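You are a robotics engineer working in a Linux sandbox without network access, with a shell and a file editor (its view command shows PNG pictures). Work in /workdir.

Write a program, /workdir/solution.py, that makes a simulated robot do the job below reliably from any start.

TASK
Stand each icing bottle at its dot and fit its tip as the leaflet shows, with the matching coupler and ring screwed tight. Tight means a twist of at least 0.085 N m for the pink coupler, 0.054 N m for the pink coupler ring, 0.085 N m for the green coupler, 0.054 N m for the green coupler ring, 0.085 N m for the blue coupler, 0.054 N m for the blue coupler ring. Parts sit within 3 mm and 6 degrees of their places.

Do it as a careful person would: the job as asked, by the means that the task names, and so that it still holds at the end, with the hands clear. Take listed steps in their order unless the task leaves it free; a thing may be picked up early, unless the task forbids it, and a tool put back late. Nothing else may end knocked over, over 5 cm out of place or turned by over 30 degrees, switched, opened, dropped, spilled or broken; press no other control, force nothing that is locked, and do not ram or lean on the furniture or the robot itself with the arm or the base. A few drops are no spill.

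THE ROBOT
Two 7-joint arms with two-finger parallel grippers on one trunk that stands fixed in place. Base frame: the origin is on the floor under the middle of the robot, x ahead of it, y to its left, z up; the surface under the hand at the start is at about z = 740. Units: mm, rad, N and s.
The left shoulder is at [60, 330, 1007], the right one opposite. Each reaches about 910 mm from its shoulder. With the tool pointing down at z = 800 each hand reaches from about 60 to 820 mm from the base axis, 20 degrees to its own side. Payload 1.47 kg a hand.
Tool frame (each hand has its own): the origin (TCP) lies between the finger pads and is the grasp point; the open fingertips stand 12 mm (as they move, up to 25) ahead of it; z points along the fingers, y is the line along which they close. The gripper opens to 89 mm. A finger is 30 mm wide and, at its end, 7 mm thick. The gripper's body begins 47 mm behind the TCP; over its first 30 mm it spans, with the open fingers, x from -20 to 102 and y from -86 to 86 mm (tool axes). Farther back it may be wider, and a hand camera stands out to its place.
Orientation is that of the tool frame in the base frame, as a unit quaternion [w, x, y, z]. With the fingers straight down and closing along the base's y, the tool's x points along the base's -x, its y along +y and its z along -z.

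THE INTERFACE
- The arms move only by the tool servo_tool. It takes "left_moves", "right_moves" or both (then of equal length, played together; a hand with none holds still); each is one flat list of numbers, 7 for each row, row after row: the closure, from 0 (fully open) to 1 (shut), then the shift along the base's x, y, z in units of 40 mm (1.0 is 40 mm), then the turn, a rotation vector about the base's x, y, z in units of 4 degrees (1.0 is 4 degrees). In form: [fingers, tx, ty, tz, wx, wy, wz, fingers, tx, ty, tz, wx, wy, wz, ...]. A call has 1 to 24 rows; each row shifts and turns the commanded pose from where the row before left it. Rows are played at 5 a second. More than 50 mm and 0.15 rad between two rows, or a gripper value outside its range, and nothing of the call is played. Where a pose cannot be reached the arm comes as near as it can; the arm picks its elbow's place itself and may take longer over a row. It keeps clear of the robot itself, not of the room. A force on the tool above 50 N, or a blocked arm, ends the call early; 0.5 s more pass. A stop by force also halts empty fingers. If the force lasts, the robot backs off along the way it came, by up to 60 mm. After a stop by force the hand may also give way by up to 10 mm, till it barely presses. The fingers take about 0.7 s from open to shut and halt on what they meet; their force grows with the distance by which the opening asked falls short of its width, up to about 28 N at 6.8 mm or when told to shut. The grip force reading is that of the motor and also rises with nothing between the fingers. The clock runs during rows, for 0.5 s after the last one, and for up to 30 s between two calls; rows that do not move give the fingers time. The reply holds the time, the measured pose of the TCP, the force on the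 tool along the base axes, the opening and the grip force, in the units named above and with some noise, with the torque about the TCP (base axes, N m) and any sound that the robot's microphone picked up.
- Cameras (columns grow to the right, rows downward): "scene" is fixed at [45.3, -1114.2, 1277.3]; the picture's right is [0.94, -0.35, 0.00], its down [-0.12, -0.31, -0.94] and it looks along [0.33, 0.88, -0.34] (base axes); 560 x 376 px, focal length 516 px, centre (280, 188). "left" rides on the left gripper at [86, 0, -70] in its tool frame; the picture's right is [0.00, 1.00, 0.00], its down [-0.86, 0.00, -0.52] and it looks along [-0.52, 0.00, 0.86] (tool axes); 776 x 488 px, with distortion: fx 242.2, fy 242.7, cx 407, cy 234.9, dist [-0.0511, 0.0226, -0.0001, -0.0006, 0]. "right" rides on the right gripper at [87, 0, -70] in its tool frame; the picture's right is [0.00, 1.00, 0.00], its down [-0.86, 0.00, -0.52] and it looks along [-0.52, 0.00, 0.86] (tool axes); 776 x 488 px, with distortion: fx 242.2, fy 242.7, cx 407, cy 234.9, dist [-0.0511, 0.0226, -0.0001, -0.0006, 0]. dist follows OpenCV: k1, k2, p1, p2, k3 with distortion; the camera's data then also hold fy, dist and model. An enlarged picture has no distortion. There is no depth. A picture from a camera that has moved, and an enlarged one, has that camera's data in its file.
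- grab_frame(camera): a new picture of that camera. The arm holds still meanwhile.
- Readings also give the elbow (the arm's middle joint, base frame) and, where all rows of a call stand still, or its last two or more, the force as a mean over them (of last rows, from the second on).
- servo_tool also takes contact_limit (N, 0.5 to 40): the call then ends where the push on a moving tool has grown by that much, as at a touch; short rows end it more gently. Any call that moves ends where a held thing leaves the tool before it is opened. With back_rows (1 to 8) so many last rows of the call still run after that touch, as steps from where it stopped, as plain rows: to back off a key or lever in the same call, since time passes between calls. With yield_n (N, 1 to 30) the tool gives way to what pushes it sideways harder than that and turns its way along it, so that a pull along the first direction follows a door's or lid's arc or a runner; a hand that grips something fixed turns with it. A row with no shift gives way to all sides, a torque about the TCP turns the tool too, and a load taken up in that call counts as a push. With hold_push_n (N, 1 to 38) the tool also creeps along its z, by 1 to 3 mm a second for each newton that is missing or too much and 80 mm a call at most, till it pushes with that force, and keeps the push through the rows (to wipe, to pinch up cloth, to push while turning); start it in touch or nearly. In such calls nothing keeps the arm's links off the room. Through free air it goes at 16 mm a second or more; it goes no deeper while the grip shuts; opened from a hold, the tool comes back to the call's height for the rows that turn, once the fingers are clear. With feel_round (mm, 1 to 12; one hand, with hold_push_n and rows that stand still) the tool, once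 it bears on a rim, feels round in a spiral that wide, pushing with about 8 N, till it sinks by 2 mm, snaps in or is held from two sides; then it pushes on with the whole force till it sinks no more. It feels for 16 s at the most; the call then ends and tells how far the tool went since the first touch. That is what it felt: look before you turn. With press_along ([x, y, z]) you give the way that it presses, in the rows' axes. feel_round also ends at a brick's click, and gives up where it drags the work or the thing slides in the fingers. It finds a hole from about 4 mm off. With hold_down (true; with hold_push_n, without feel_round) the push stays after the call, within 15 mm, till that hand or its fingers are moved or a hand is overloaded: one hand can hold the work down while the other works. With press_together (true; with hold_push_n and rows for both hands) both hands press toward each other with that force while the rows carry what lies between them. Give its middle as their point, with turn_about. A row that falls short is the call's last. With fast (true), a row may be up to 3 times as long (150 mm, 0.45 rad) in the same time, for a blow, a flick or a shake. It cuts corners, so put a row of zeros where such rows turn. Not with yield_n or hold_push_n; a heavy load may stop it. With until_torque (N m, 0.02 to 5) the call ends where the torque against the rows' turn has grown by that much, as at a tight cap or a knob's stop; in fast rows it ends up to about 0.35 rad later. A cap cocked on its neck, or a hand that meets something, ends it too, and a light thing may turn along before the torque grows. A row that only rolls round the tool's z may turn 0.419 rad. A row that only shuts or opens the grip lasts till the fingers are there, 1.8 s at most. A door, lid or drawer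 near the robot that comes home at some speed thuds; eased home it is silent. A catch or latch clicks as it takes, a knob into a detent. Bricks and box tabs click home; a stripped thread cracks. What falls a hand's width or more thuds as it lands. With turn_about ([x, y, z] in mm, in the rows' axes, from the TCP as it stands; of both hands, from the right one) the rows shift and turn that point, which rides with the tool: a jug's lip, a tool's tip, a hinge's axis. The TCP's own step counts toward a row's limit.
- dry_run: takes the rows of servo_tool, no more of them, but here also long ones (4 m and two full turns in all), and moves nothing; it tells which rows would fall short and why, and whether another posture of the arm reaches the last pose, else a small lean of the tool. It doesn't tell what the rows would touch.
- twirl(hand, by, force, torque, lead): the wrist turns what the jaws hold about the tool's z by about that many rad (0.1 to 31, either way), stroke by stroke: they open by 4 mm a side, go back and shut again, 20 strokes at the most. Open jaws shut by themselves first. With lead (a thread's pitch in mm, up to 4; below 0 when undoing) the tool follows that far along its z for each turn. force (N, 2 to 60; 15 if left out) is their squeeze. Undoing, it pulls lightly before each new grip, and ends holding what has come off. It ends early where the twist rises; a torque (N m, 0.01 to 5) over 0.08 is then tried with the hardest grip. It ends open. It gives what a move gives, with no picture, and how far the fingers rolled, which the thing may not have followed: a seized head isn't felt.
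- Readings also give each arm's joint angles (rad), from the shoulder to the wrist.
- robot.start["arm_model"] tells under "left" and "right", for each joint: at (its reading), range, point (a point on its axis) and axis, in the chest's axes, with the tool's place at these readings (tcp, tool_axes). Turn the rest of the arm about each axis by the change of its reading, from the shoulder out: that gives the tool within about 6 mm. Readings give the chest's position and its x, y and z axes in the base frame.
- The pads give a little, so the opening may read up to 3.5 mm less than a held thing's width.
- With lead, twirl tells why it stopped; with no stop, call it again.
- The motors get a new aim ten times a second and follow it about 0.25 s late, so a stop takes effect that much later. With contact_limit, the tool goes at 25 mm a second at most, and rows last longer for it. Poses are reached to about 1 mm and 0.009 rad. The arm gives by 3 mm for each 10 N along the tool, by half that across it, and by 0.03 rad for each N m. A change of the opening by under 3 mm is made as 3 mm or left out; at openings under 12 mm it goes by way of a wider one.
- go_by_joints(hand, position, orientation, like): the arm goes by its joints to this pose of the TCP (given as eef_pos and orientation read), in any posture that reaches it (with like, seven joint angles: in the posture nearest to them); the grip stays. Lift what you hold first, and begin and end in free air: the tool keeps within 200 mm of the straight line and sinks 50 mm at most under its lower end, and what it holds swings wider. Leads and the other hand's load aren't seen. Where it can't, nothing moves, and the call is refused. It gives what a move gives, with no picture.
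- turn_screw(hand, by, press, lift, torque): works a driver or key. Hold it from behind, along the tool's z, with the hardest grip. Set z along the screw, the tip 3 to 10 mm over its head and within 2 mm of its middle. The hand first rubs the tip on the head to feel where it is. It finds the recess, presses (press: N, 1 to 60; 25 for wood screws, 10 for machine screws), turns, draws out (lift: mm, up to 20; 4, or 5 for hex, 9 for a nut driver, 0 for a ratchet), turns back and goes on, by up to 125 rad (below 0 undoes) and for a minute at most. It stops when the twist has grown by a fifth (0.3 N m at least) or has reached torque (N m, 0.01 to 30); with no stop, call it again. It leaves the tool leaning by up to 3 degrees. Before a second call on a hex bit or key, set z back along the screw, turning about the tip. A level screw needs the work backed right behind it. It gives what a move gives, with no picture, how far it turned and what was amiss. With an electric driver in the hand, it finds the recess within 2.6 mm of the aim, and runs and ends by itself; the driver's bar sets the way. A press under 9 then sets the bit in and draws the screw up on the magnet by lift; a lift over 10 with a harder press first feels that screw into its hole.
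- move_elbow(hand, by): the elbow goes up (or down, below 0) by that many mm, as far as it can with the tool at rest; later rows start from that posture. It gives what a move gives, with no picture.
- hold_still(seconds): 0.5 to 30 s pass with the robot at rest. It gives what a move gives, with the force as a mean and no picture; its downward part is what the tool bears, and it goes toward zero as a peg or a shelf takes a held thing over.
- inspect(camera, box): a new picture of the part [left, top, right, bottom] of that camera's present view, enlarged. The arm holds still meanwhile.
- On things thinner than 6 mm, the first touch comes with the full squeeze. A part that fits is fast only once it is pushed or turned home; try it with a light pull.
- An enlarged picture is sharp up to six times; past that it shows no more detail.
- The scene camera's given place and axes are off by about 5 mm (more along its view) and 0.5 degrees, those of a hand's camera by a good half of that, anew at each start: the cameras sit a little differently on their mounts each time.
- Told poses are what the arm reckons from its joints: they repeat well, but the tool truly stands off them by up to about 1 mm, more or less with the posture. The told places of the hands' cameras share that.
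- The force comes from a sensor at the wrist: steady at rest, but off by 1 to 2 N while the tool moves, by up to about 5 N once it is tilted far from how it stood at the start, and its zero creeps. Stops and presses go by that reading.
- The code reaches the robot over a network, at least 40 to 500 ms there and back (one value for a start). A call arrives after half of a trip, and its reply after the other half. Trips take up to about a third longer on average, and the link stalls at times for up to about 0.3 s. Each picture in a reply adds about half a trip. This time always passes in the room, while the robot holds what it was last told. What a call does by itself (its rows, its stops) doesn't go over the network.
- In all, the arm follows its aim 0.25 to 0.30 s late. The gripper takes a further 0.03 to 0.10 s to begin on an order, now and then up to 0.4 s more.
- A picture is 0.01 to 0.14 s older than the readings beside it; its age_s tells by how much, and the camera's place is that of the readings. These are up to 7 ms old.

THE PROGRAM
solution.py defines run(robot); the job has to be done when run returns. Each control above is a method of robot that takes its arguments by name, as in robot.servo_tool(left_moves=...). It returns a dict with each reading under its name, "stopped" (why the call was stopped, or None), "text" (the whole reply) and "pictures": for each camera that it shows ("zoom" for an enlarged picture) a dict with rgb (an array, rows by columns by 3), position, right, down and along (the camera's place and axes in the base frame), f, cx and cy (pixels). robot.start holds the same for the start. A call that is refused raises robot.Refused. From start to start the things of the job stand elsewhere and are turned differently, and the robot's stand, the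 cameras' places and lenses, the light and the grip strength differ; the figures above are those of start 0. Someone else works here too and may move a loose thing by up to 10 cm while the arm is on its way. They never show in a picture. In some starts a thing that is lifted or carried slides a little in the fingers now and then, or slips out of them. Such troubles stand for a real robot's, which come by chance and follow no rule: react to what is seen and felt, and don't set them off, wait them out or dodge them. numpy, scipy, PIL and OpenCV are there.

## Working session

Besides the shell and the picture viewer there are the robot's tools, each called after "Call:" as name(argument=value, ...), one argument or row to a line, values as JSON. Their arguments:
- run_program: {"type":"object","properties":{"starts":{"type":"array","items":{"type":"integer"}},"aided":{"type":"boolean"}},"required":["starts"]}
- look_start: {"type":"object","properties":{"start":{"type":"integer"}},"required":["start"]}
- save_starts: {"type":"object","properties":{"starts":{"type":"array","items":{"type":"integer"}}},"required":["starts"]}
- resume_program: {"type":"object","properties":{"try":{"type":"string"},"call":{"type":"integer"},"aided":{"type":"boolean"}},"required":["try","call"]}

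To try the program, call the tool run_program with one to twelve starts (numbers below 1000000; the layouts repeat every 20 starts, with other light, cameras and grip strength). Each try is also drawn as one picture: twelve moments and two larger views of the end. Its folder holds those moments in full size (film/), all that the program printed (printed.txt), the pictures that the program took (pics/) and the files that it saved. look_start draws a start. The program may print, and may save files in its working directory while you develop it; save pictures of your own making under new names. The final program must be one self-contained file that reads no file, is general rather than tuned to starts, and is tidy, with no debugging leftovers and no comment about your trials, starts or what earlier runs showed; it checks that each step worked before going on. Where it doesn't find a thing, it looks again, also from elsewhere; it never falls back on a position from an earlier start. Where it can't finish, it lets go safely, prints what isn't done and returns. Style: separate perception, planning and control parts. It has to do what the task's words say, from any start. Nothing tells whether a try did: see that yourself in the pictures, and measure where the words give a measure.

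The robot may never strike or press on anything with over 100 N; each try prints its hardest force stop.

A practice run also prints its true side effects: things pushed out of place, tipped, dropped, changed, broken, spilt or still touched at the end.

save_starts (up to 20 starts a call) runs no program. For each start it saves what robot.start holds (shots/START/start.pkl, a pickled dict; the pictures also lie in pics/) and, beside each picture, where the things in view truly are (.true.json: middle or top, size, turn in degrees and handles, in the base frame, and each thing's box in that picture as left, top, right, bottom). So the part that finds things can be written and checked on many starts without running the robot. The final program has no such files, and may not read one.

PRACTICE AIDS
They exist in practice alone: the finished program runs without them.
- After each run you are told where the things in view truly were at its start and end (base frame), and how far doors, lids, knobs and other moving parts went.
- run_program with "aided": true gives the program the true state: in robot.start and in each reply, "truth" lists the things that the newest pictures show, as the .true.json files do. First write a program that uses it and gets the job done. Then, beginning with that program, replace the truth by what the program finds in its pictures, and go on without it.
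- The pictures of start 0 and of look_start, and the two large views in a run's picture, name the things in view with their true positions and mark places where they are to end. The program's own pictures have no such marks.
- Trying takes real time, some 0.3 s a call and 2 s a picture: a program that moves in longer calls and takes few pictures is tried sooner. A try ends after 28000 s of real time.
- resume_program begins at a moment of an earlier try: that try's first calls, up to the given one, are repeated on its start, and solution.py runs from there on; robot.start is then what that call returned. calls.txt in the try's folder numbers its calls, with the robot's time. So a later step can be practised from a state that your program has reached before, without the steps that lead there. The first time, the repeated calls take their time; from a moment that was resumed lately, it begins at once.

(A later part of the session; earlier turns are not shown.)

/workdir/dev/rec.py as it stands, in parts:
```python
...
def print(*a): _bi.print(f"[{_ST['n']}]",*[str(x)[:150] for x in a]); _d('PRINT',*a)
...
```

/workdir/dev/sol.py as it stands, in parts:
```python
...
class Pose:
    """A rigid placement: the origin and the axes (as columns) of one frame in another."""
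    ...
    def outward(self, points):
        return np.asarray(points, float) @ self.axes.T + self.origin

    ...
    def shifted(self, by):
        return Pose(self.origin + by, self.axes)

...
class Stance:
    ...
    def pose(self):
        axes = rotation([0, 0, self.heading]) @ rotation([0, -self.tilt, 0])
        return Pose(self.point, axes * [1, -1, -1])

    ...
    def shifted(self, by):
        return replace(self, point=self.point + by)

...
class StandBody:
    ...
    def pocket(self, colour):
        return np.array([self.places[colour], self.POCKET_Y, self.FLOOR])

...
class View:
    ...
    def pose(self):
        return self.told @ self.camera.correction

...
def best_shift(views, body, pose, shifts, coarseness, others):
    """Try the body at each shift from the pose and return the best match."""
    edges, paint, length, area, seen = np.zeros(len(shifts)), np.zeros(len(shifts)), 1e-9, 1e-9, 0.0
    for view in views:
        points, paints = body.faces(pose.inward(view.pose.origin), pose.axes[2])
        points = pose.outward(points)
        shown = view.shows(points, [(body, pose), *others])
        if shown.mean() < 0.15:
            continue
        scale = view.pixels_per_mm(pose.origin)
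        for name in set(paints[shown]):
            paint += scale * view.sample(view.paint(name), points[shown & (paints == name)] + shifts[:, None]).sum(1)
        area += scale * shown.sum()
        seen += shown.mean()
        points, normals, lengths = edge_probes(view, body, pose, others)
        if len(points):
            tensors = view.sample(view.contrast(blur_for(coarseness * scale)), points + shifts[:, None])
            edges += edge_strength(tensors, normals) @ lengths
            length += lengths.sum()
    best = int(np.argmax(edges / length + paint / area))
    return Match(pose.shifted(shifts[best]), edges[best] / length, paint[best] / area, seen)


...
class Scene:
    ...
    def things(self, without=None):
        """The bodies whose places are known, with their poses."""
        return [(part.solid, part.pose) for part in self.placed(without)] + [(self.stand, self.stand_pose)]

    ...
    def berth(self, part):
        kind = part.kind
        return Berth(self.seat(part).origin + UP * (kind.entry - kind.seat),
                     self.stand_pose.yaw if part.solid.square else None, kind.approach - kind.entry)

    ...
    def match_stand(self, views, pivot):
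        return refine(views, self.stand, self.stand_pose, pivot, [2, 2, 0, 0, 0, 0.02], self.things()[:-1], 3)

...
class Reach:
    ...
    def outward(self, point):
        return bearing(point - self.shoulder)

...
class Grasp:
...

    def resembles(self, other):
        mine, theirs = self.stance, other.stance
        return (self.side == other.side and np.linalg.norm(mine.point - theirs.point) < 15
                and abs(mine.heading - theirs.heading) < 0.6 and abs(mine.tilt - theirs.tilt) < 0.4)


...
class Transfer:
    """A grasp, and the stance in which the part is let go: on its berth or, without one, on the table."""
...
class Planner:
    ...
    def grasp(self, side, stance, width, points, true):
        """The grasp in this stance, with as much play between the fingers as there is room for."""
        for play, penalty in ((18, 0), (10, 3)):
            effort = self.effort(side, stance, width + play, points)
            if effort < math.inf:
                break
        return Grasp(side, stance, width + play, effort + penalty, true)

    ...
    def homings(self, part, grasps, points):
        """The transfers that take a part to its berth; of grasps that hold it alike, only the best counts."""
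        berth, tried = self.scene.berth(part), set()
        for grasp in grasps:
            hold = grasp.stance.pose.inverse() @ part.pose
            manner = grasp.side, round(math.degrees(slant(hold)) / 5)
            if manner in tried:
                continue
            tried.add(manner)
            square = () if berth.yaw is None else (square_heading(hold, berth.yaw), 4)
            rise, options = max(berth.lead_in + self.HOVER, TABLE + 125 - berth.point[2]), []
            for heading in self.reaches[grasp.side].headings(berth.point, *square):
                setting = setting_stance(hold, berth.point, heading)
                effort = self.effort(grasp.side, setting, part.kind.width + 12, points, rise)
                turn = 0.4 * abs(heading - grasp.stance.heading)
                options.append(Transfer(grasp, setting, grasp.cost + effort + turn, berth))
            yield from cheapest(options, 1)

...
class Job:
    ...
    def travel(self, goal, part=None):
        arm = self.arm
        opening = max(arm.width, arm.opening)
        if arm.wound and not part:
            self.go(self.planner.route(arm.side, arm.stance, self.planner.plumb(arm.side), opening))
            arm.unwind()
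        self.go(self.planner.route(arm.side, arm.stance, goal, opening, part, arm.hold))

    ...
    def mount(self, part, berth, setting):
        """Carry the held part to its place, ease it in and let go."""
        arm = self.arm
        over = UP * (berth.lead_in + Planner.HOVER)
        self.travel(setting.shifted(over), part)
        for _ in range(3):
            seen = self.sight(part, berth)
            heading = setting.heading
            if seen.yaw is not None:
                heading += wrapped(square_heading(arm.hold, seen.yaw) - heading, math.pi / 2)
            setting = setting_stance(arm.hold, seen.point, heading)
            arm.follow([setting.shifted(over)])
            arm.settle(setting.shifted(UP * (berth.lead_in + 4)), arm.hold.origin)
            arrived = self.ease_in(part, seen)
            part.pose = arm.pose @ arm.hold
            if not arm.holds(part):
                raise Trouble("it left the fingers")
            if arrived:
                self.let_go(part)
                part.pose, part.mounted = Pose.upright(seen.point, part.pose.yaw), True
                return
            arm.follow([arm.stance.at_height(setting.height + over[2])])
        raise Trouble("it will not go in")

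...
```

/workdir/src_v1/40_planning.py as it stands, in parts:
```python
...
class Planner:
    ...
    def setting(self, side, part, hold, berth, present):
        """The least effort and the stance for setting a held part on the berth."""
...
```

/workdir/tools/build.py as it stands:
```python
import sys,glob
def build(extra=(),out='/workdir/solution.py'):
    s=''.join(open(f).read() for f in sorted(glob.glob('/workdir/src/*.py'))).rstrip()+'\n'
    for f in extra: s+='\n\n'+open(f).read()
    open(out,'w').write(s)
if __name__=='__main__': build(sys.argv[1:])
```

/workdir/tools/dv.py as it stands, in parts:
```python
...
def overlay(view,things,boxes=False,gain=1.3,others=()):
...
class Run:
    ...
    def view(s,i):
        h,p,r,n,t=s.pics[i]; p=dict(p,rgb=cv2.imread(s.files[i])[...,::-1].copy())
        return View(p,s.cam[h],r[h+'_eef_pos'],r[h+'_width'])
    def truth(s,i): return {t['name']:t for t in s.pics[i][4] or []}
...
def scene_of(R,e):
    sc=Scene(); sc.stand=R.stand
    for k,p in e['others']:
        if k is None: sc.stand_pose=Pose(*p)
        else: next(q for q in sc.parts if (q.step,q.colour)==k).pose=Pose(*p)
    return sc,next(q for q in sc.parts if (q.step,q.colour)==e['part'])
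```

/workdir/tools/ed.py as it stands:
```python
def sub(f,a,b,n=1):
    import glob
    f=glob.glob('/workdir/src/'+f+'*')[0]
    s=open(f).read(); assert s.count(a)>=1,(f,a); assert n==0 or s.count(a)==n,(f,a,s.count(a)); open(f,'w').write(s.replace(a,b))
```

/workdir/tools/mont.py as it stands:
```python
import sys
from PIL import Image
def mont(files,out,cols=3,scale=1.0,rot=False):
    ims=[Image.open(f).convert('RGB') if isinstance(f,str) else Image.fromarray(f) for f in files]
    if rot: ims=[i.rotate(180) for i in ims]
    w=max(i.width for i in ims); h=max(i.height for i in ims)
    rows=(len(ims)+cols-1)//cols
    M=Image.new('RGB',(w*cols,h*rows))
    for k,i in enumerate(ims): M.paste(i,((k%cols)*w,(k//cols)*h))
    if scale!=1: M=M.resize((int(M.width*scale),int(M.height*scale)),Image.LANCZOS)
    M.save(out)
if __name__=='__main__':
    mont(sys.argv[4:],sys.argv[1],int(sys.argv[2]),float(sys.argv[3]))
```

```bash
cd /workdir && sed -n 1,60p runs/036_start602/detail.txt | cut -c1-200; grep -n "class StandBody" -A75 src/20_models.py
```

```text
[1 2s] tuck right [ -14.1 -341.  1295.1] [ 0.2 -0.4  0.1  2.1  0.   1.4 -2.9] [ 0.2 -0.4  0.1  2.1  0.   1.4 -2.9]
[14 21s] tuck right [  49.  -302.1 1303. ] [-0.2 -0.2  0.5  2.4  0.1  0.9  2.2] [-0.3 -0.2  0.5  2.4  0.1  0.9  2.2]
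[16 26s] tuck left [  68.9  323.9 1304.1] [ 0.5 -0.1  0.   1.9  0.   1.3 -2.7] [ 0.4 -0.1  0.1  1.9  0.   1.3 -2.7]
[28 42s] survey wall 480.0 pink bottle:1 green bottle:1 blue bottle:1 pink coupler:0 green coupler:1 blue coupler:1 gold tip:2 copper tip:1 steel tip:0 pink ring:1 green ring:1 blue ring:1 cpu 10.6
[29 42s] choose pink bottle left [814.6 128.3 806.1] h-46 t30 o62 true=True -> [ 633.6 -207.5  812.1] h-4 t30 home=True c23.5 cpu 0.0
[30 52s] tuck left [  31.9  220.1 1282. ] [-0.9 -0.4  1.1  2.4  0.5  1.   2. ] [-0.9 -0.4  1.1  2.4  0.5  1.   2. ]
[34 58s] match_near pink bottle pic 13 e0.64 p0.95 s0.96 moved [-0.1  0.7 -0.1] [-0.1 -0.   0.1] err [-0.4 -0.5 -0.2] tilt 0
[35 58s] choose pink bottle left [814.  128.  806.1] h-47 t30 o62 true=True -> [ 633.6 -207.5  812.1] h-4 t30 home=True c22.4 cpu 0.0
[43 70s] match_gripped pink bottle pic 14 e0.43 p0.67 s0.85 moved [-0. -0. -0.] [ 0.3  0.  -0.4] err [-0.5 -0.5 -0.3] tilt 0
[45 76s] match_held pink bottle pic 15 e0.57 p0.70 s0.86 moved [ 0.2  0.  -0.2] [ 0.  -0.1 -0. ] err [-0.5  0.4  0.2] tilt 0
[53 88s] match_seated pink bottle pic 16 e0.67 p0.98 s0.93 moved [ 0.3  0.  -0.4] [ 0.1  0.  -0.2] err [ 0.1  0.1 -0.5] tilt 0
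[53 88s] advance pink bottle done=True cpu 0.9
[54 88s] choose green bottle left [774.9 214.8 806.1] h26 t30 o62 true=True -> [ 648.9 -114.6  812.1] h-94 t30 home=True c18.6 cpu 0.0
[57 92s] match_near green bottle pic 18 e0.65 p0.94 s0.95 moved [-0.2  0.5 -0.1] [ 0.4  0.  -0.7] err [-0.2 -0.1 -0.1] tilt 0
[58 92s] choose green bottle left [774.9 214.1 806.1] h26 t30 o62 true=True -> [ 648.9 -114.6  812.1] h-94 t30 home=True c18.4 cpu 0.0
[63 100s] match_gripped green bottle pic 19 e0.43 p0.61 s0.86 moved [-0.1 -0.3 -0. ] [ 0.2  0.  -0.3] err [0.5 0.1 0.3] tilt 0
[66 108s] match_held green bottle pic 20 e0.57 p0.66 s0.85 moved [-0.8 -0.1  1.7] [-0.   0.2  0. ] err [ 0.3 -0.5 -0.4] tilt 1
[66 108s] PRINT green bottle: the stand is not in its place
[78 134s] match_seated pink bottle pic 23 e0.74 p0.99 s0.74 moved [-0.2  1.6  0.4] [-0. -0.  0.] err [-0.4  1.5  0.4] tilt 0
[79 134s] match_seated green bottle pic 24 e0.10 p0.57 s0.78 moved [ 0.2 -1.8 -0.4] [ 0.   0.  -0.5] err [-316.1  186.1   -5.3] tilt 0
[79 134s] check_stand pink bottle green bottle cpu 0.5
[84 144s] tuck left [  49.8  319.1 1304. ] [ 0.2 -0.2  0.2  2.   0.1  1.3 -0.1] [-0.  -0.   0.   2.   0.   1.3 -0. ]
[84 144s] UNWIND left [-0.8 -0.5  1.1  2.   0.5  1.4 -0.4] -> [ 0.2 -0.2  0.2  2.   0.1  1.3 -0.1]
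[86 147s] match_near green bottle pic 26 e0.65 p0.88 s0.89 moved [-0.  0.  0.] [-0.  -0.  -0.3] err [ 0.2  0.  -0. ] tilt 0
[86 147s] match_near green bottle pic 26 e0.64 p0.88 s0.89 moved [ 0. -0.  0.] [-0.  -0.  -0.2] err [ 0.2 -0.  -0. ] tilt 0
[86 147s] match_near green bottle pic 26 e0.19 p0.36 s0.98 moved [ 2.5  0.1 -0. ] [0.  0.  0.4] err [-9.8 22.5 24.9] tilt 0
[86 147s] match_near green bottle pic 26 e0.29 p0.42 s0.93 moved [ 0.  -0.3  0. ] [-0.  -0.  -0.3] err [ 2.2 -9.   0.1] tilt 0
[86 147s] match_near green bottle pic 26 e0.64 p0.88 s0.89 moved [ 0. -0.  0.] [-0.  -0.  -0.2] err [ 0.2 -0.  -0. ] tilt 0
[86 147s] match_near green bottle pic 26 e0.18 p0.43 s0.98 moved [-0.3 -1.   0. ] [-0.  -0.  -0.3] err [ 4.7 -8.5 25. ] tilt 0
[86 147s] match_near green bottle pic 26 e0.30 p0.42 s0.93 moved [-0.8 -1.1  0. ] [-0.  -0.  -1.5] err [ 1.9 -9.1  0.1] tilt 0
[86 147s] match_near green bottle pic 26 e0.18 p0.19 s0.97 moved [ 0.7 -1.8  0. ] [0.  0.  0.1] err [ 2.9 -4.1 25. ] tilt 0
[86 147s] match_near green bottle pic 26 e0.13 p0.22 s0.97 moved [ 0.3 -0.1 -0. ] [0.  0.  0.3] err [  6.5 -36.3  25.2] tilt 0
[86 147s] search green bottle [783.1 219.2 787. ] lean 0 truth [[783.0, 219.0, 787.0], 0] cpu 1.5
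[87 147s] choose green bottle left [775.3 215.2 806.1] h27 t30 o62 true=True -> [ 648.9 -114.6  812.1] h-94 t30 home=True c18.6 cpu 0.0
[90 150s] match_near green bottle pic 28 e0.67 p0.94 s0.95 moved [-0.3  0.2 -0.2] [-0.3  0.   0.5] err [-0.1  0.1 -0.1] tilt 0
[91 150s] choose green bottle left [775.1 215.  806.1] h26 t30 o62 true=True -> [ 648.9 -114.6  812.1] h-94 t30 home=True c18.4 cpu 0.0
[97 160s] match_gripped green bottle pic 29 e0.42 p0.64 s0.85 moved [-0.2 -0.1 -0.1] [-0.3  0.   0.5] err [0.4 0.4 0.2] tilt 0
[100 167s] match_held green bottle pic 30 e0.56 p0.66 s0.86 moved [-0.3  0.   0.1] [-0.  -0.2  0. ] err [-0.2  0.1  0.6] tilt 0
[100 167s] PRINT green bottle: the stand is not in its place
[112 194s] match_seated pink bottle pic 33 e0.76 p0.99 s0.72 moved [0.  1.5 1.5] [0.  0.  0.1] err [-0.2  1.5  1.5] tilt 0
[113 194s] match_seated green bottle pic 34 e0.14 p0.48 s0.84 moved [ -0.1   0.1 -12.1] [0.  0.  0.4] err [-316.5  188.   -16.2] tilt 0
[113 194s] check_stand pink bottle green bottle cpu 0.5
[117 201s] match_near green bottle pic 36 e0.65 p0.88 s0.90 moved [ 0.1  0.3 -0. ] [-0.  -0.  -0.4] err [ 0.3  0.1 -0. ] tilt 0
[117 201s] match_near green bottle pic 36 e0.65 p0.88 s0.90 moved [ 0. -0. -0.] [-0.  -0.  -0.2] err [ 0.3  0.1 -0. ] tilt 0
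[117 201s] match_near green bottle pic 36 e0.20 p0.36 s0.98 moved [ 3.1  0.3 -0. ] [0.  0.  0.7] err [-9.4 22.8 25. ] tilt 0
[117 201s] match_near green bottle pic 36 e0.29 p0.43 s0.93 moved [ 0.1 -0.2  0. ] [-0.  -0.  -0.7] err [ 2.3 -9.1  0. ] tilt 0
[117 201s] match_near green bottle pic 36 e0.65 p0.88 s0.90 moved [ 0. -0. -0.] [-0.  -0.  -0.2] err [ 0.3  0.1 -0. ] tilt 0
[117 201s] match_near green bottle pic 36 e0.19 p0.43 s0.98 moved [-0.6  4.  -0. ] [-0. -0. -0.] err [ 4.7 -3.5 25. ] tilt 0
[117 201s] match_near green bottle pic 36 e0.29 p0.43 s0.93 moved [-0.7 -1.   0. ] [-0.  -0.  -0.4] err [ 2.  -9.1  0. ] tilt 0
[117 201s] match_near green bottle pic 36 e0.17 p0.21 s0.97 moved [-0.7  1.   0. ] [0.  0.  0.1] err [ 1.2 -1.3 25. ] tilt 0
[117 201s] match_near green bottle pic 36 e0.12 p0.23 s0.97 moved [ 0.   1.8 -0. ] [0.  0.  0.1] err [  6.7 -34.4  25.1] tilt 0
[117 201s] search green bottle [783.3 219.2 787. ] lean 0 truth [[783.0, 219.0, 787.0], 0] cpu 1.4
[118 201s] choose green bottle left [775.5 215.3 806.1] h27 t30 o62 true=True -> [ 648.9 -114.6  812.1] h-94 t30 home=True c18.6 cpu 0.0
[121 204s] match_near green bottle pic 38 e0.66 p0.94 s0.94 moved [-0.   0.2 -0. ] [-0.3  0.   0.4] err [0.3 0.2 0.2] tilt 0
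[122 204s] choose green bottle left [775.6 215.1 806.1] h26 t30 o62 true=True -> [ 648.9 -114.6  812.1] h-94 t30 home=True c18.4 cpu 0.0
[130 216s] match_gripped green bottle pic 39 e0.42 p0.61 s0.84 moved [0.  0.5 0. ] [-0.1  0.   0.2] err [-0.1 -0.7 -0.1] tilt 0
[131 218s] STOP servo_tool stopped in row 5 (left hand): the held thing left the tool; the commanded pose is now the measured one
[131 218s] PRINT green bottle: stopped in row 5 (left hand): the held thing left the tool; the commanded pose is now the measured one
[139 228s] match_seated pink bottle pic 42 e0.76 p0.99 s0.72 moved [0.1 1.5 1.5] [0.  0.  0.1] err [-0.1  1.4  1.6] tilt 0
[140 228s] match_seated green bottle pic 43 e0.14 p0.48 s0.86 moved [ -0.    1.3 -10.8] [0.  0.  1.5] err [-333.8  195.3  -15.6] tilt 0
239:class StandBody:
240-    """The block with three square pockets in a row and a coloured dot beside each."""
241-    HALF = np.array([130.0, 50.0])
242-    TOP, RIM, FLOOR, PITCH = 36.0, 34.8, 6.0, 85.0
243-    POCKET_Y, POCKET_HALF, DOT_Y, DOT_RADIUS = 10.0, 22.6, -33.0, 9.0
244-
245-    def __init__(self, colours):
246-        self.places = dict(zip(colours, (-self.PITCH, 0.0, self.PITCH)))
247-        square = np.array([[1, 1, 0], [-1, 1, 0], [-1, -1, 0], [1, -1, 0]])
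248-        circle = np.array([[math.cos(a), math.sin(a), 0] for a in np.arange(24) * math.pi / 12])
249-        shapes = [square * [*self.HALF, 0] + UP * self.RIM]
250-        for x in self.places.values():
251-            shapes += [square * self.POCKET_HALF + [x, self.POCKET_Y, self.RIM],
252-                       circle * self.DOT_RADIUS + [x, self.DOT_Y, self.TOP]]
253-        self._edges = [np.concatenate(column) for column in zip(*(outline_of(shape, 6) for shape in shapes))]
254-        self._dots = np.concatenate([circle[::3] * 5 + [x, self.DOT_Y, self.TOP] for x in self.places.values()])
255-        self._paints = np.repeat(list(self.places), 8)
256-        self.skin = np.array([[x, y, z] for x in np.linspace(-130, 130, 27) for y in np.linspace(-50, 50, 11)
257-                              for z in (0, 18, 36) if z == 36 or abs(x) == 130 or abs(y) == 50], float)
258-
259-    def pocket(self, colour):
260-        return np.array([self.places[colour], self.POCKET_Y, self.FLOOR])
261-
262-    def hides(self, points, eye):
263-        share = (self.TOP - points[:, 2:]) / (eye[2] - points[:, 2:])
264-        x, y = (points + (eye - points) * share)[:, :2].T
265-        on_block = (np.abs(x) < self.HALF[0]) & (np.abs(y) < self.HALF[1])
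266-        in_pocket = np.maximum(np.abs(wrapped(x, self.PITCH)), np.abs(y - self.POCKET_Y)) < self.POCKET_HALF
267-        return (points[:, 2] < self.RIM - 1) & on_block & ~in_pocket
268-
269-    def edges(self, eye):
270-        return self._edges
271-
272-    def faces(self, eye, up):
273-        return self._dots, self._paints
274-
275-
276-def fingertip_reach(width):
277-    """How far the fingertips stand ahead of the TCP; they swing on 55 mm links."""
278-    return math.sqrt(55 ** 2 - (width / 2 - 9) ** 2) - 30.04
279-
280-
281-def hand_boxes(width):
282-    """The hand as boxes (low corner, high corner) in the tool frame."""
283-    tip, inner = fingertip_reach(width), width / 2
284-    finger = [((-16, inner, tip - 12), (16, inner + 7, tip)),
285-              ((-16, inner, tip - 32), (16, inner + 13, tip - 12)),
286-              ((-16, inner, tip - 50), (16, inner + 30, tip - 32)),
287-              ((-16, inner + 4, tip - 75), (16, inner + 42, tip - 50))]
288-    mirrored = [((lo[0], -hi[1], lo[2]), (hi[0], -lo[1], hi[2])) for lo, hi in finger]
289-    body = [((-20, -60, -77), (36, 60, -47)), ((-38, -62, -150), (38, 62, -77)),
290-            ((-62, -18, -135), (-38, 18, -90)), ((-48, -48, -300), (48, 48, -150))]
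291-    camera = [((66, -22, -108), (118, 22, -56)), ((38, -22, -140), (100, 22, -100))]
292-    return np.array(finger + mirrored + body + camera, float)
293-
```

```bash
cd /workdir && cat > dev/t60.py <<'E'
import sys; sys.path.insert(0,'/workdir/tools')
from dv import *
"""stand match in the sighting pictures of held bottles"""
R=Run(sys.argv[1]); ims=[]
for e in R.episodes:
    if e['f']=='match_held' and e['part'][0]=='bottle' and e['pic'] in map(int,sys.argv[2:]):
        v=R.view(e['pic']); sc,part=scene_of(R,e); part.pose=Pose(*e['result'])
        b=sc.berth(part)
        m=sc.match_stand([v],Pose(b.point))
        t=R.truth(e['pic']).get('icing bottle stand')
        print(e['pic'],part.name,'e%.2f p%.2f s%.2f'%(m.edges,m.paint,m.seen),m.pose.origin,np.degrees(m.pose.yaw),t and (t['centre'],t['yaw']))
        ims.append(overlay(v,[(sc.stand,m.pose)],others=sc.things()[:-1]))
mont(ims,'/workdir/view/a.png',2,1.0)
E
python dev/t60.py runs/036_start602 15 20 30
```

```text
15 pink bottle e0.60 p1.00 s0.67 [ 658.17 -124.07  740.  ] 85.69406307514889 ([658.0, -124.0, 758.0], 86.0)
20 green bottle e0.00 p0.00 s0.00 [ 658.73 -123.32  740.  ] 85.78384329460016 ([658.0, -124.0, 758.0], 86.0)
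30 green bottle e0.00 p0.00 s0.00 [ 658.16 -123.59  740.  ] 85.72773418088707 ([658.0, -124.0, 758.0], 86.0)
```

View /workdir/view/a.png

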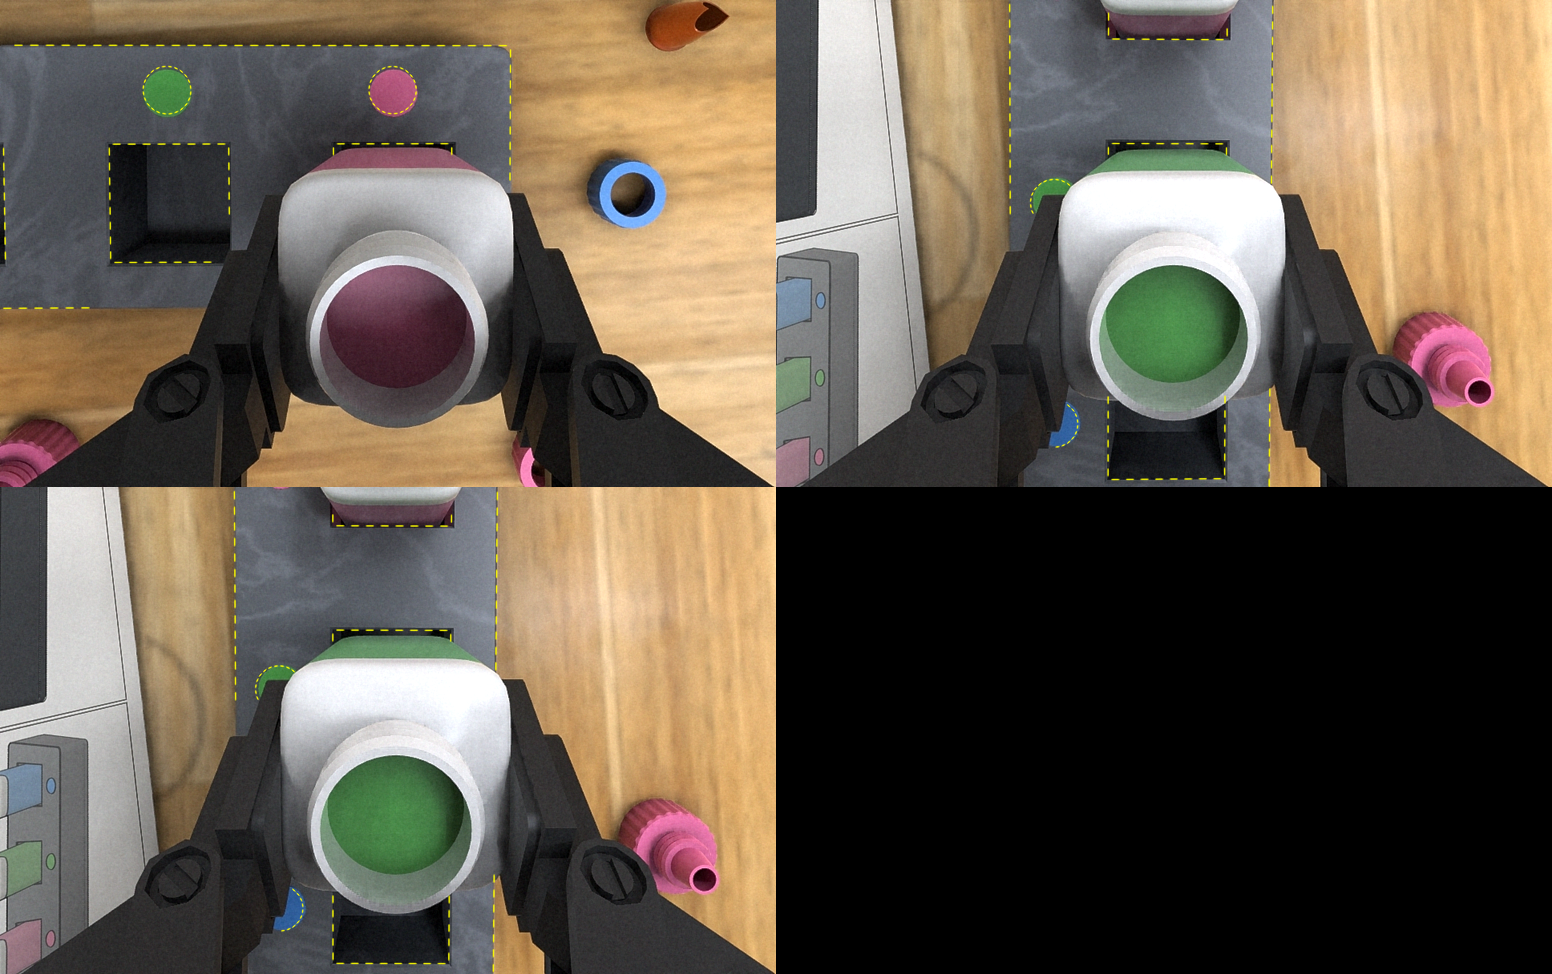

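```bash
cd /workdir && cp -r src src_v5 && cat src/10_geometry.py && sed -n 1,238p src/20_models.py
```

```text
# ======================================================================================
# Geometry
# ======================================================================================

def rotation(vector):
    return cv2.Rodrigues(np.asarray(vector, float))[0]


def rotation_vector(matrix):
    return Rotation.from_matrix(matrix).as_rotvec()


def unit(vectors):
    return vectors / (np.linalg.norm(vectors, axis=-1, keepdims=True) + 1e-9)


def wrapped(angle, period=2 * math.pi):
    return (angle + period / 2) % period - period / 2


def bearing(vector):
    return math.atan2(vector[1], vector[0])


def flat_distance(a, b):
    return math.hypot(a[0] - b[0], a[1] - b[1])


def margin_round(points, margin):
    """The points with a margin on all four sides."""
    return np.concatenate([points + [x, y, 0] for x in (-margin, margin) for y in (-margin, margin)])


class Pose:
    """A rigid placement: the origin and the axes (as columns) of one frame in another."""

    def __init__(self, origin=(0, 0, 0), axes=np.eye(3)):
        self.origin = np.array(origin, float)
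        self.axes = np.array(axes, float)

    @classmethod
    def upright(cls, origin, yaw=0.0):
        return cls(origin, rotation([0, 0, yaw]))

    def __matmul__(self, other):
        return Pose(self.outward(other.origin), self.axes @ other.axes)

    def inverse(self):
        return Pose(-self.origin @ self.axes, self.axes.T)

    def outward(self, points):
        return np.asarray(points, float) @ self.axes.T + self.origin

    def inward(self, points):
        return (np.asarray(points, float) - self.origin) @ self.axes

    def shifted(self, by):
        return Pose(self.origin + by, self.axes)

    @property
    def yaw(self):
        return bearing(self.axes[:, 0])

    @property
    def lean(self):
        return math.acos(np.clip(self.axes[2, 2], -1, 1))


@dataclass(frozen=True)
class Stance:
    """A pose of a hand whose fingers close along a level line.

    `heading` is the direction of the camera's side of the hand. It is not wrapped, so it also
    says which way the wrist has rolled. `tilt` leans the fingers toward the heading.
    """
    point: np.ndarray
    heading: float
    tilt: float = 0.0

    @property
    def pose(self):
        axes = rotation([0, 0, self.heading]) @ rotation([0, -self.tilt, 0])
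        return Pose(self.point, axes * [1, -1, -1])

    @property
    def height(self):
        return self.point[2]

    def shifted(self, by):
        return replace(self, point=self.point + by)

    def at_height(self, z):
        return replace(self, point=np.array([self.point[0], self.point[1], z]))

    def steps_to(self, goal, shift, turn):
        """Evenly spaced stances up to and including the goal."""
        way, roll, lean = goal.point - self.point, goal.heading - self.heading, goal.tilt - self.tilt
        count = max(1, math.ceil(max(np.linalg.norm(way) / shift, math.hypot(roll, lean) / turn)))
        return [Stance(self.point + way * share, self.heading + roll * share, self.tilt + lean * share)
                for share in np.arange(1, count + 1) / count]


# ======================================================================================
# Models of the parts, the stand and the hand
# ======================================================================================

def outline_of(corners, spacing):
    """Middles and spans of short pieces along a closed polygon."""
    middles, spans = [], []
    for start, end in zip(corners, np.roll(corners, -1, 0)):
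        count = math.ceil(np.linalg.norm(end - start) / spacing)
        middles += [start + (end - start) * (i + 0.5) / count for i in range(count)]
        spans += [(end - start) / count] * count
    return np.array(middles), np.array(spans)


class Solid:
    """A body made by sweeping a profile round its own z axis; z = 0 is its foot.

    A profile row is (height, half width, corner radius, edge, paint). A corner radius of None
    makes the section round. The edge at that row is SHARP (always seen), SMOOTH (seen as an
    outline) or RAGGED (of no use), and `paint` is the look of the surface up to the next row.
    The rows run up the outside and then down the bore. `lying` gives the leans (degrees) at which
    the body can lie on a table, `period` the turn after which it looks the same again, and `crown`
    a closed line of points along a toothed rim.
    """
    RAGGED, SMOOTH, SHARP = range(3)

    def __init__(self, rows, lying, period=0.0, crown=None):
        self.lying, self.period = np.radians(lying), period
        self._crown = np.zeros((2, 0, 3)) if crown is None else outline_of(crown, 1.0)
        rows = [(z, half, half if corner is None else corner, edge, paint) for z, half, corner, edge, paint in rows]
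        self.height = max(row[0] for row in rows)
        self.radius = max(row[1] for row in rows)
        self.square = any(row[1] != row[2] for row in rows)
        top = next(i for i, row in enumerate(rows) if row[0] == self.height)
        self._outside = np.array([row[:3] for row in rows[:top + 1]], float).T
        self._bore = np.array([row[:2] for row in rows[:top:-1]], float).T
        self._build_mesh(self._divided(rows, self.height / 20 + 1.5))

    def _divided(self, rows, longest):
        divided = []
        for row, following in zip(rows, rows[1:] + rows[:1]):
            start, end = np.array(row[:3], float), np.array(following[:3], float)
            count = math.ceil(np.linalg.norm((end - start)[:2]) / longest) if row[4] else 1
            divided += [(*(start + (end - start) * i / count), self.SMOOTH if i else row[3], row[4])
                        for i in range(count)]
        return divided

    def _section(self):
        """Corner offsets and outward directions of the vertices of one section."""
        if not self.square:
            angles = np.arange(48) * math.pi / 24
            return np.zeros((48, 2)), np.column_stack([np.cos(angles), np.sin(angles)])
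        quarter = [(1 + 1j, np.exp(1j * a)) for a in np.linspace(0, math.pi / 2, 9)]
        quarter += [(x + 1j, 1j) for x in np.linspace(1, -1, 10)[1:-1]]
        whole = np.concatenate([np.array(quarter) * 1j ** k for k in range(4)])
        return [np.column_stack([column.real, column.imag]) for column in whole.T]

    def _build_mesh(self, rows):
        z, half, corner, edge, paint = (np.array(column) for column in zip(*rows))
        offsets, directions = self._section()
        flat = (half - corner + 1e-3)[:, None, None] * offsets + corner[:, None, None] * directions
        here = np.dstack([flat, np.repeat(z[:, None], len(offsets), 1)])
        beside, above = np.roll(here, -1, 1), np.roll(here, -1, 0)
        across = np.roll(beside, -1, 0)
        self._middles = ((here + beside + above + across) / 4).reshape(-1, 3)
        self._areas = np.cross(across - here, above - beside).reshape(-1, 3) / 2
        self._paints = np.repeat(paint, len(offsets))
        faces = np.arange(len(self._middles)).reshape(here.shape[:2])
        self._edge_middles = np.concatenate([here + beside, here + above]).reshape(-1, 3) / 2
        self._edge_spans = np.concatenate([beside - here, above - here]).reshape(-1, 3)
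        self._edge_faces = np.array([np.tile(faces.ravel(), 2),
                                     np.concatenate([np.roll(faces, 1, 0), np.roll(faces, 1, 1)]).ravel()])
        self._edge_kinds = np.concatenate([np.repeat(edge, len(offsets)),
                                           np.where(self._paints == "", self.RAGGED, self.SMOOTH)])
        self._edge_kinds[np.abs(self._edge_spans).sum(1) < 0.05] = self.RAGGED
        self.skin = here[:int(np.argmax(z)) + 1, ::3].reshape(-1, 3)

    def contains(self, points):
        z = points[..., 2]
        half, corner = (np.interp(z, self._outside[0], row) for row in self._outside[1:])
        beyond = np.maximum(np.abs(points[..., :2]) - (half - corner)[..., None], 0)
        within = np.hypot(beyond[..., 0], beyond[..., 1]) < corner - 0.15
        filled = np.hypot(points[..., 0], points[..., 1]) > np.interp(z, *self._bore) + 0.1
        return within & filled & (z > 0.1) & (z < self.height - 0.1)

    def hides(self, points, eye):
        """Which of the points, given in the body's frame, the body hides from the eye."""
        middle, size = UP * self.height / 2, math.hypot(self.radius, self.height / 2) + 2
        rays = unit(eye - points)
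        nearest = np.sum((middle - points) * rays, axis=1)
        near = np.linalg.norm(points + rays * nearest[:, None] - middle, axis=1) < size
        first, last = np.maximum(nearest[near] - size, 0.5), np.maximum(nearest[near] + size, 0.5)
        depths = first[:, None] + (last - first)[:, None] * np.linspace(0, 1, 28) ** 1.6
        hidden = np.zeros(len(points), bool)
        hidden[near] = self.contains(points[near, None] + rays[near, None] * depths[..., None]).any(1)
        return hidden

    def _facing(self, eye):
        return np.sum(unit(eye - self._middles) * self._areas, axis=1)

    def edges(self, eye):
        """Middles and spans of the outline and of the sharp edges that face the eye."""
        front = (self._facing(eye) > 0)[self._edge_faces]
        outline = (front[0] != front[1]) & (self._edge_kinds != self.RAGGED)
        shown = outline | (front[0] & (self._edge_kinds == self.SHARP))
        return np.concatenate([[self._edge_middles[shown], self._edge_spans[shown]], self._crown], axis=1)

    def spins(self, step):
        """Turns about its own axis, `step` degrees apart, that make it look different."""
        return np.arange(0, self.period + 1e-3 - math.radians(step), math.radians(step)) if self.period else [0.0]

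    def faces(self, eye, up):
        """Points and paints spread evenly over the painted surface that faces the eye.

        Steel has a look of its own only where it mirrors what is above the table.
        """
        rays, normals = unit(eye - self._middles), unit(self._areas)
        skyward = 2 * np.sum(rays * normals, axis=1) * (normals @ up) - rays @ up > 0.1
        painted = (self._paints != "") & ((self._paints != "steel") | skyward)
        total = np.cumsum(np.maximum(self._facing(eye), 0) * painted)
        chosen = np.searchsorted(total, (np.arange(1, 121) * 0.618034) % 1 * total[-1])
        return self._middles[chosen], self._paints[chosen]


BOTTLE_FILL = 65.3


def bottle_solid(paint):
    sharp, smooth, ragged = Solid.SHARP, Solid.SMOOTH, Solid.RAGGED
    return Solid([(0, 19.3, 5.6, smooth, paint), (2.7, 22, 8.3, smooth, paint), (BOTTLE_FILL, 22, 8.3, sharp, "white"),
                  (72.5, 22, 8.3, smooth, "white"), (74.6, 21, 8.3, smooth, "white"), (80, 13.5, None, smooth, "white"),
                  (92, 13.5, None, smooth, "white"), (94, 12.7, None, sharp, "white"), (94, 11, None, sharp, ""),
                  (81, 11, None, ragged, paint), (80.9, 0, None, ragged, ""), (0, 0, None, ragged, "")],
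                 lying=(90, 180), period=math.pi / 2)


def coupler_solid(paint):
    sharp, smooth, ragged = Solid.SHARP, Solid.SMOOTH, Solid.RAGGED
    return Solid([(0, 17.7, None, smooth, paint), (14.8, 17.7, None, smooth, paint), (16, 17.1, None, smooth, paint),
                  (16.01, 9.8, None, ragged, paint), (25, 9.7, None, smooth, paint), (25.01, 7.4, None, ragged, paint),
                  (35, 5.8, None, sharp, paint), (35, 4.4, None, sharp, ""), (13, 4.4, None, ragged, ""),
                  (12.9, 13.7, None, ragged, ""), (0, 13.7, None, sharp, paint)], lying=(90, 122, 180))


def ring_solid(paint):
    sharp, smooth, ragged = Solid.SHARP, Solid.SMOOTH, Solid.RAGGED
    return Solid([(0, 14.2, None, smooth, paint), (1, 14.8, None, smooth, paint), (11.8, 14.8, None, smooth, paint),
                  (13, 14.2, None, sharp, paint), (13, 9.6, None, sharp, ""), (10, 9.6, None, ragged, ""),
                  (9.9, 12.2, None, ragged, ""), (0, 12.2, None, sharp, paint)], lying=(90, 180))


def tip_solid(paint):
    sharp, smooth, ragged = Solid.SHARP, Solid.SMOOTH, Solid.RAGGED
    skirt = [(0, 10.5, None, smooth, paint), (1.2, 10.5, None, sharp, paint),
             (1.21, 9.15, None, sharp, paint), (11, 9.15, None, smooth, paint)]
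    bore = [(25, 0, None, ragged, ""), (2, 0, None, ragged, ""), (0, 8.6, None, sharp, paint)]
    if paint == "steel":
        return Solid([*skirt, (34, 2.8, None, sharp, paint), (34, 2.2, None, sharp, ""), *bore], lying=(105.5,))
    angles = np.arange(48) * math.pi / 24
    if paint == "gold":   # the star has six teeth, the leaf two points
        period, top, z = math.pi / 3, 5.3, 34 - 48 / math.pi * np.abs(wrapped(angles, math.pi / 3))
    else:
        period, top, z = math.pi, 4.6, 34 - 9 * np.abs(np.sin(angles))
    radius, notch = np.interp(z, [11, 34], [8.95, top - 0.2]), np.interp(26, [11, 34], [9.15, top])
    return Solid([*skirt, (26, notch, None, ragged, ""), (34, top, None, ragged, ""), (34, top, None, ragged, ""),
                  (25.1, notch, None, ragged, ""), *bore], lying=(100.5, 180), period=period,
                 crown=np.column_stack([radius * np.cos(angles), radius * np.sin(angles), z]))


@dataclass(frozen=True)
class Kind:
    """What the job needs to know about one kind of part."""
    solid: object       # makes its Solid from a paint
    seat: float         # height of its foot above the pocket's floor when it is home
    entry: float        # the same when it rests loose on its thread
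    approach: float     # height above the pocket's floor of what it has to pass first
    width: float        # between the fingers
    grips: tuple        # heights on the part at which the fingers close, as it stands and as it lies
    rights: float = 0   # the lean (degrees) from which it drops back onto its foot, if it does
    touch: float = 3.0  # N with which it is set down
    pitch: float = 0.0  # of its thread
    twist: float = 0.0  # N m with which it is tightened


KINDS = {
    "bottle": Kind(bottle_solid, seat=0, entry=0, approach=30, width=44, grips=(51, 49), rights=14, touch=8),
    "coupler": Kind(coupler_solid, seat=82, entry=90, approach=94, width=36, grips=(9, 8), rights=32,
                    touch=4, pitch=4, twist=0.2),
    "tip": Kind(tip_solid, seat=107, entry=107, approach=117, width=18, grips=(9, 11)),
    "ring": Kind(ring_solid, seat=99, entry=105, approach=141, width=30, grips=(8, 6), rights=45,
                 pitch=3, twist=0.14),
}


class Part:
    """One loose part, with where it was last seen."""

    def __init__(self, step, colour):
        self.step, self.colour, self.kind = step, colour, KINDS[step]
        self.paint = LEAFLET_TIPS[colour] if step == "tip" else colour
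        self.name = f"{self.paint} {step}"
        self.solid = self.kind.solid(self.paint)
        self.pose = None       # where it was last seen
        self.lost = False      # it has to be looked for again
        self.askew = False     # it was found in none of its resting poses, but propped up or on an edge
        self.mounted = False   # on its place in the stand, though perhaps not tight yet
        self.done = False
        self.attempts = 0
        self.misses = []       # the grasps that have failed since it was last moved

    @property
    def middle(self):
        return self.pose.outward(UP * self.solid.height / 2)

    @property
    def skin(self):
        return self.pose.outward(self.solid.skin)

    @property
    def stands(self):
        return self.pose.lean < 0.5

    @property
    def lies(self):
        return 0.5 < self.pose.lean < 2.6

    @property
    def grip(self):
        return self.kind.grips[not self.stands]

    def resting(self, place, yaw, lean=0.0):
        """Its pose with its middle over `place`, a point of the surface that it rests on."""
        axes = rotation([0, 0, yaw]) @ rotation([0, lean, 0])
        middle = axes[:, 2] * self.solid.height / 2
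        return Pose(place - np.array([middle[0], middle[1], np.min(self.solid.skin @ axes[2])]), axes)
```

```bash
cd /workdir && cat > /tmp/e1.py <<'E'
import sys; sys.path.insert(0,'/workdir/tools')
from ed import sub
sub('20','''    RAGGED, SMOOTH, SHARP = range(3)
''','''    RAGGED, SMOOTH, SHARP = range(3)
    GLIMPSE = 0.15   # a view that shows less of the paint tells nothing
''')
sub('20','''    POCKET_Y, POCKET_HALF, DOT_Y, DOT_RADIUS = 10.0, 22.6, -33.0, 9.0
''','''    POCKET_Y, POCKET_HALF, DOT_Y, DOT_RADIUS = 10.0, 22.6, -33.0, 9.0
    GLIMPSE = 0.0   # its edges tell even where all dots are hidden
''')
sub('32','''        if shown.mean() < 0.15:''','''        if shown.mean() < body.GLIMPSE:''')
sub('20','''        self.misses = []       # the grasps that have failed since it was last moved
''','''        self.misses = []       # the grasps that have failed since it was last moved
        self.balks = []        # the stances in which it did not get onto its place
''')
sub('10','''    def steps_to(self, goal, shift, turn):''','''    def resembles(self, other):
        return (np.linalg.norm(self.point - other.point) < 15
                and abs(self.heading - other.heading) < 0.6 and abs(self.tilt - other.tilt) < 0.4)

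    def steps_to(self, goal, shift, turn):''')
sub('40','''        mine, theirs = self.stance, other.stance
        return (self.side == other.side and np.linalg.norm(mine.point - theirs.point) < 15
                and abs(mine.heading - theirs.heading) < 0.6 and abs(mine.tilt - theirs.tilt) < 0.4)
''','''        return self.side == other.side and self.stance.resembles(other.stance)
''')
sub('40','''                turn = 0.4 * abs(heading - grasp.stance.heading)
                options.append(Transfer(grasp, setting, grasp.cost + effort + turn, berth))
''','''                extra = 0.4 * abs(heading - grasp.stance.heading) + 4 * sum(map(setting.resembles, part.balks))
                options.append(Transfer(grasp, setting, grasp.cost + effort + extra, berth))
''')
sub('60','''        self.travel(setting.shifted(over), part)
        for _ in range(3):
''','''        self.travel(setting.shifted(over), part)
        part.balks.append(setting)
        for _ in range(3):
''')
E
python /tmp/e1.py && cat > dev/t61.py <<'E'
import sys; sys.path.insert(0,'/workdir/tools')
from dv import *
"""stand match in all sighting pictures of held bottles"""
out=[]
for d in sorted(sum((glob.glob(g) for g in sys.argv[1:]),[])):
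    try: R=Run(d)
    except Exception as x: continue
    for e in R.episodes:
        if e['f']=='match_held' and e['part'][0]=='bottle' and e['score'][0]>0.3:
            v=R.view(e['pic']); sc,part=scene_of(R,e); part.pose=Pose(*e['result'])
            b=sc.berth(part); m=sc.match_stand([v],Pose(b.point))
            out.append((m.edges,m.paint,m.seen,d,e['pic'],part.name,m.pose.outward(sc.stand.pocket(part.colour))-b.point))
out.sort(key=lambda o:o[0]); print(len(out),np.percentile([o[0] for o in out],[1,5,25,50,75]))
for o in out[:12]: print('e%.2f p%.2f s%.2f'%o[:3],*o[3:])
print('low seen')
for o in sorted(out,key=lambda o:o[2])[:25]: print('e%.2f p%.2f s%.2f'%o[:3],*o[3:])
E
time python dev/t61.py 'runs/02[5-9]_*' 'runs/03[0-46]_*'
```

```text
203 [0.58 0.62 0.67 0.7  0.72]
e0.57 p0.50 s0.67 runs/026_start521 196 blue bottle [-0.02  0.1   0.  ]
e0.58 p1.00 s0.67 runs/034_start562 15 pink bottle [-0.76  0.45  0.  ]
e0.58 p1.00 s0.54 runs/031_start546 33 blue bottle [ 0.64 -1.15  0.  ]
e0.60 p1.00 s0.33 runs/032_start552 25 blue bottle [-0.15 -0.45  0.  ]
e0.60 p1.00 s0.67 runs/036_start602 15 pink bottle [-0.46  0.06  0.  ]
e0.60 p1.00 s0.50 runs/026_start531 44 blue bottle [ 0.02 -0.22  0.  ]
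e0.61 p0.86 s0.67 runs/032_start552 20 green bottle [-0.19  0.81  0.  ]
e0.61 p0.99 s0.46 runs/032_start554 25 blue bottle [ 0.23 -0.38  0.  ]
e0.62 p1.00 s0.67 runs/031_start538 15 pink bottle [-0.51  0.23  0.  ]
e0.62 p0.98 s0.38 runs/026_start527 15 pink bottle [-0.23  0.33  0.  ]
e0.62 p0.33 s0.12 runs/036_start602 128 green bottle [-0.09  0.16  0.  ]
e0.62 p1.00 s0.33 runs/026_start526 25 blue bottle [-0.8  -0.87  0.  ]
low seen
e0.62 p0.33 s0.12 runs/036_start602 128 green bottle [-0.09  0.16  0.  ]
e0.65 p0.00 s0.12 runs/036_start602 20 green bottle [0.55 0.74 0.  ]
e0.66 p0.33 s0.12 runs/036_start602 118 green bottle [-0.07  0.47  0.  ]
e0.66 p0.33 s0.12 runs/036_start602 138 green bottle [0.05 0.48 0.  ]
e0.67 p0.33 s0.12 runs/036_start602 108 green bottle [0.09 0.34 0.  ]
e0.68 p0.67 s0.12 runs/036_start602 88 green bottle [0.18 0.48 0.  ]
e0.68 p0.33 s0.12 runs/036_start602 148 green bottle [0.08 0.76 0.  ]
e0.68 p0.00 s0.12 runs/036_start602 78 green bottle [-0.    0.62  0.  ]
e0.68 p0.35 s0.12 runs/036_start602 98 green bottle [0.05 0.72 0.  ]
e0.68 p0.00 s0.12 runs/036_start602 68 green bottle [-0.01  0.21  0.  ]
e0.69 p0.33 s0.12 runs/036_start602 58 green bottle [-0.01  0.55  0.  ]
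e0.70 p0.16 s0.12 runs/036_start602 30 green bottle [-0.02  0.48  0.  ]
e0.64 p0.50 s0.17 runs/036_start602 158 green bottle [-0.11  0.54  0.  ]
e0.70 p0.60 s0.25 runs/030_start542 20 green bottle [-0.41  0.01  0.  ]
e0.60 p1.00 s0.33 runs/032_start552 25 blue bottle [-0.15 -0.45  0.  ]
e0.62 p1.00 s0.33 runs/026_start526 25 blue bottle [-0.8  -0.87  0.  ]
e0.62 p1.00 s0.33 runs/031_start540 15 pink bottle [ 0.08 -0.47  0.  ]
e0.63 p1.00 s0.33 runs/033_start574 189 blue bottle [-0.83 -0.68  0.  ]
e0.63 p1.00 s0.33 runs/030_start534 25 blue bottle [-0.26  0.35  0.  ]
e0.64 p1.00 s0.33 runs/033_start562 54 blue bottle [0.24 0.18 0.  ]
e0.65 p1.00 s0.33 runs/034_start576 60 blue bottle [0.79 0.09 0.  ]
e0.65 p1.00 s0.33 runs/026_start521 28 blue bottle [0.16 0.19 0.  ]
e0.65 p1.00 s0.33 runs/031_start541 32 blue bottle [-0.25 -1.21  0.  ]
e0.65 p1.00 s0.33 runs/030_start536 27 blue bottle [-0.1  -0.13  0.  ]
e0.66 p1.00 s0.33 runs/034_start581 61 blue bottle [-0.1  -0.14  0.  ]
real	0m23.393s
user	0m22.226s
sys	0m0.783s
```

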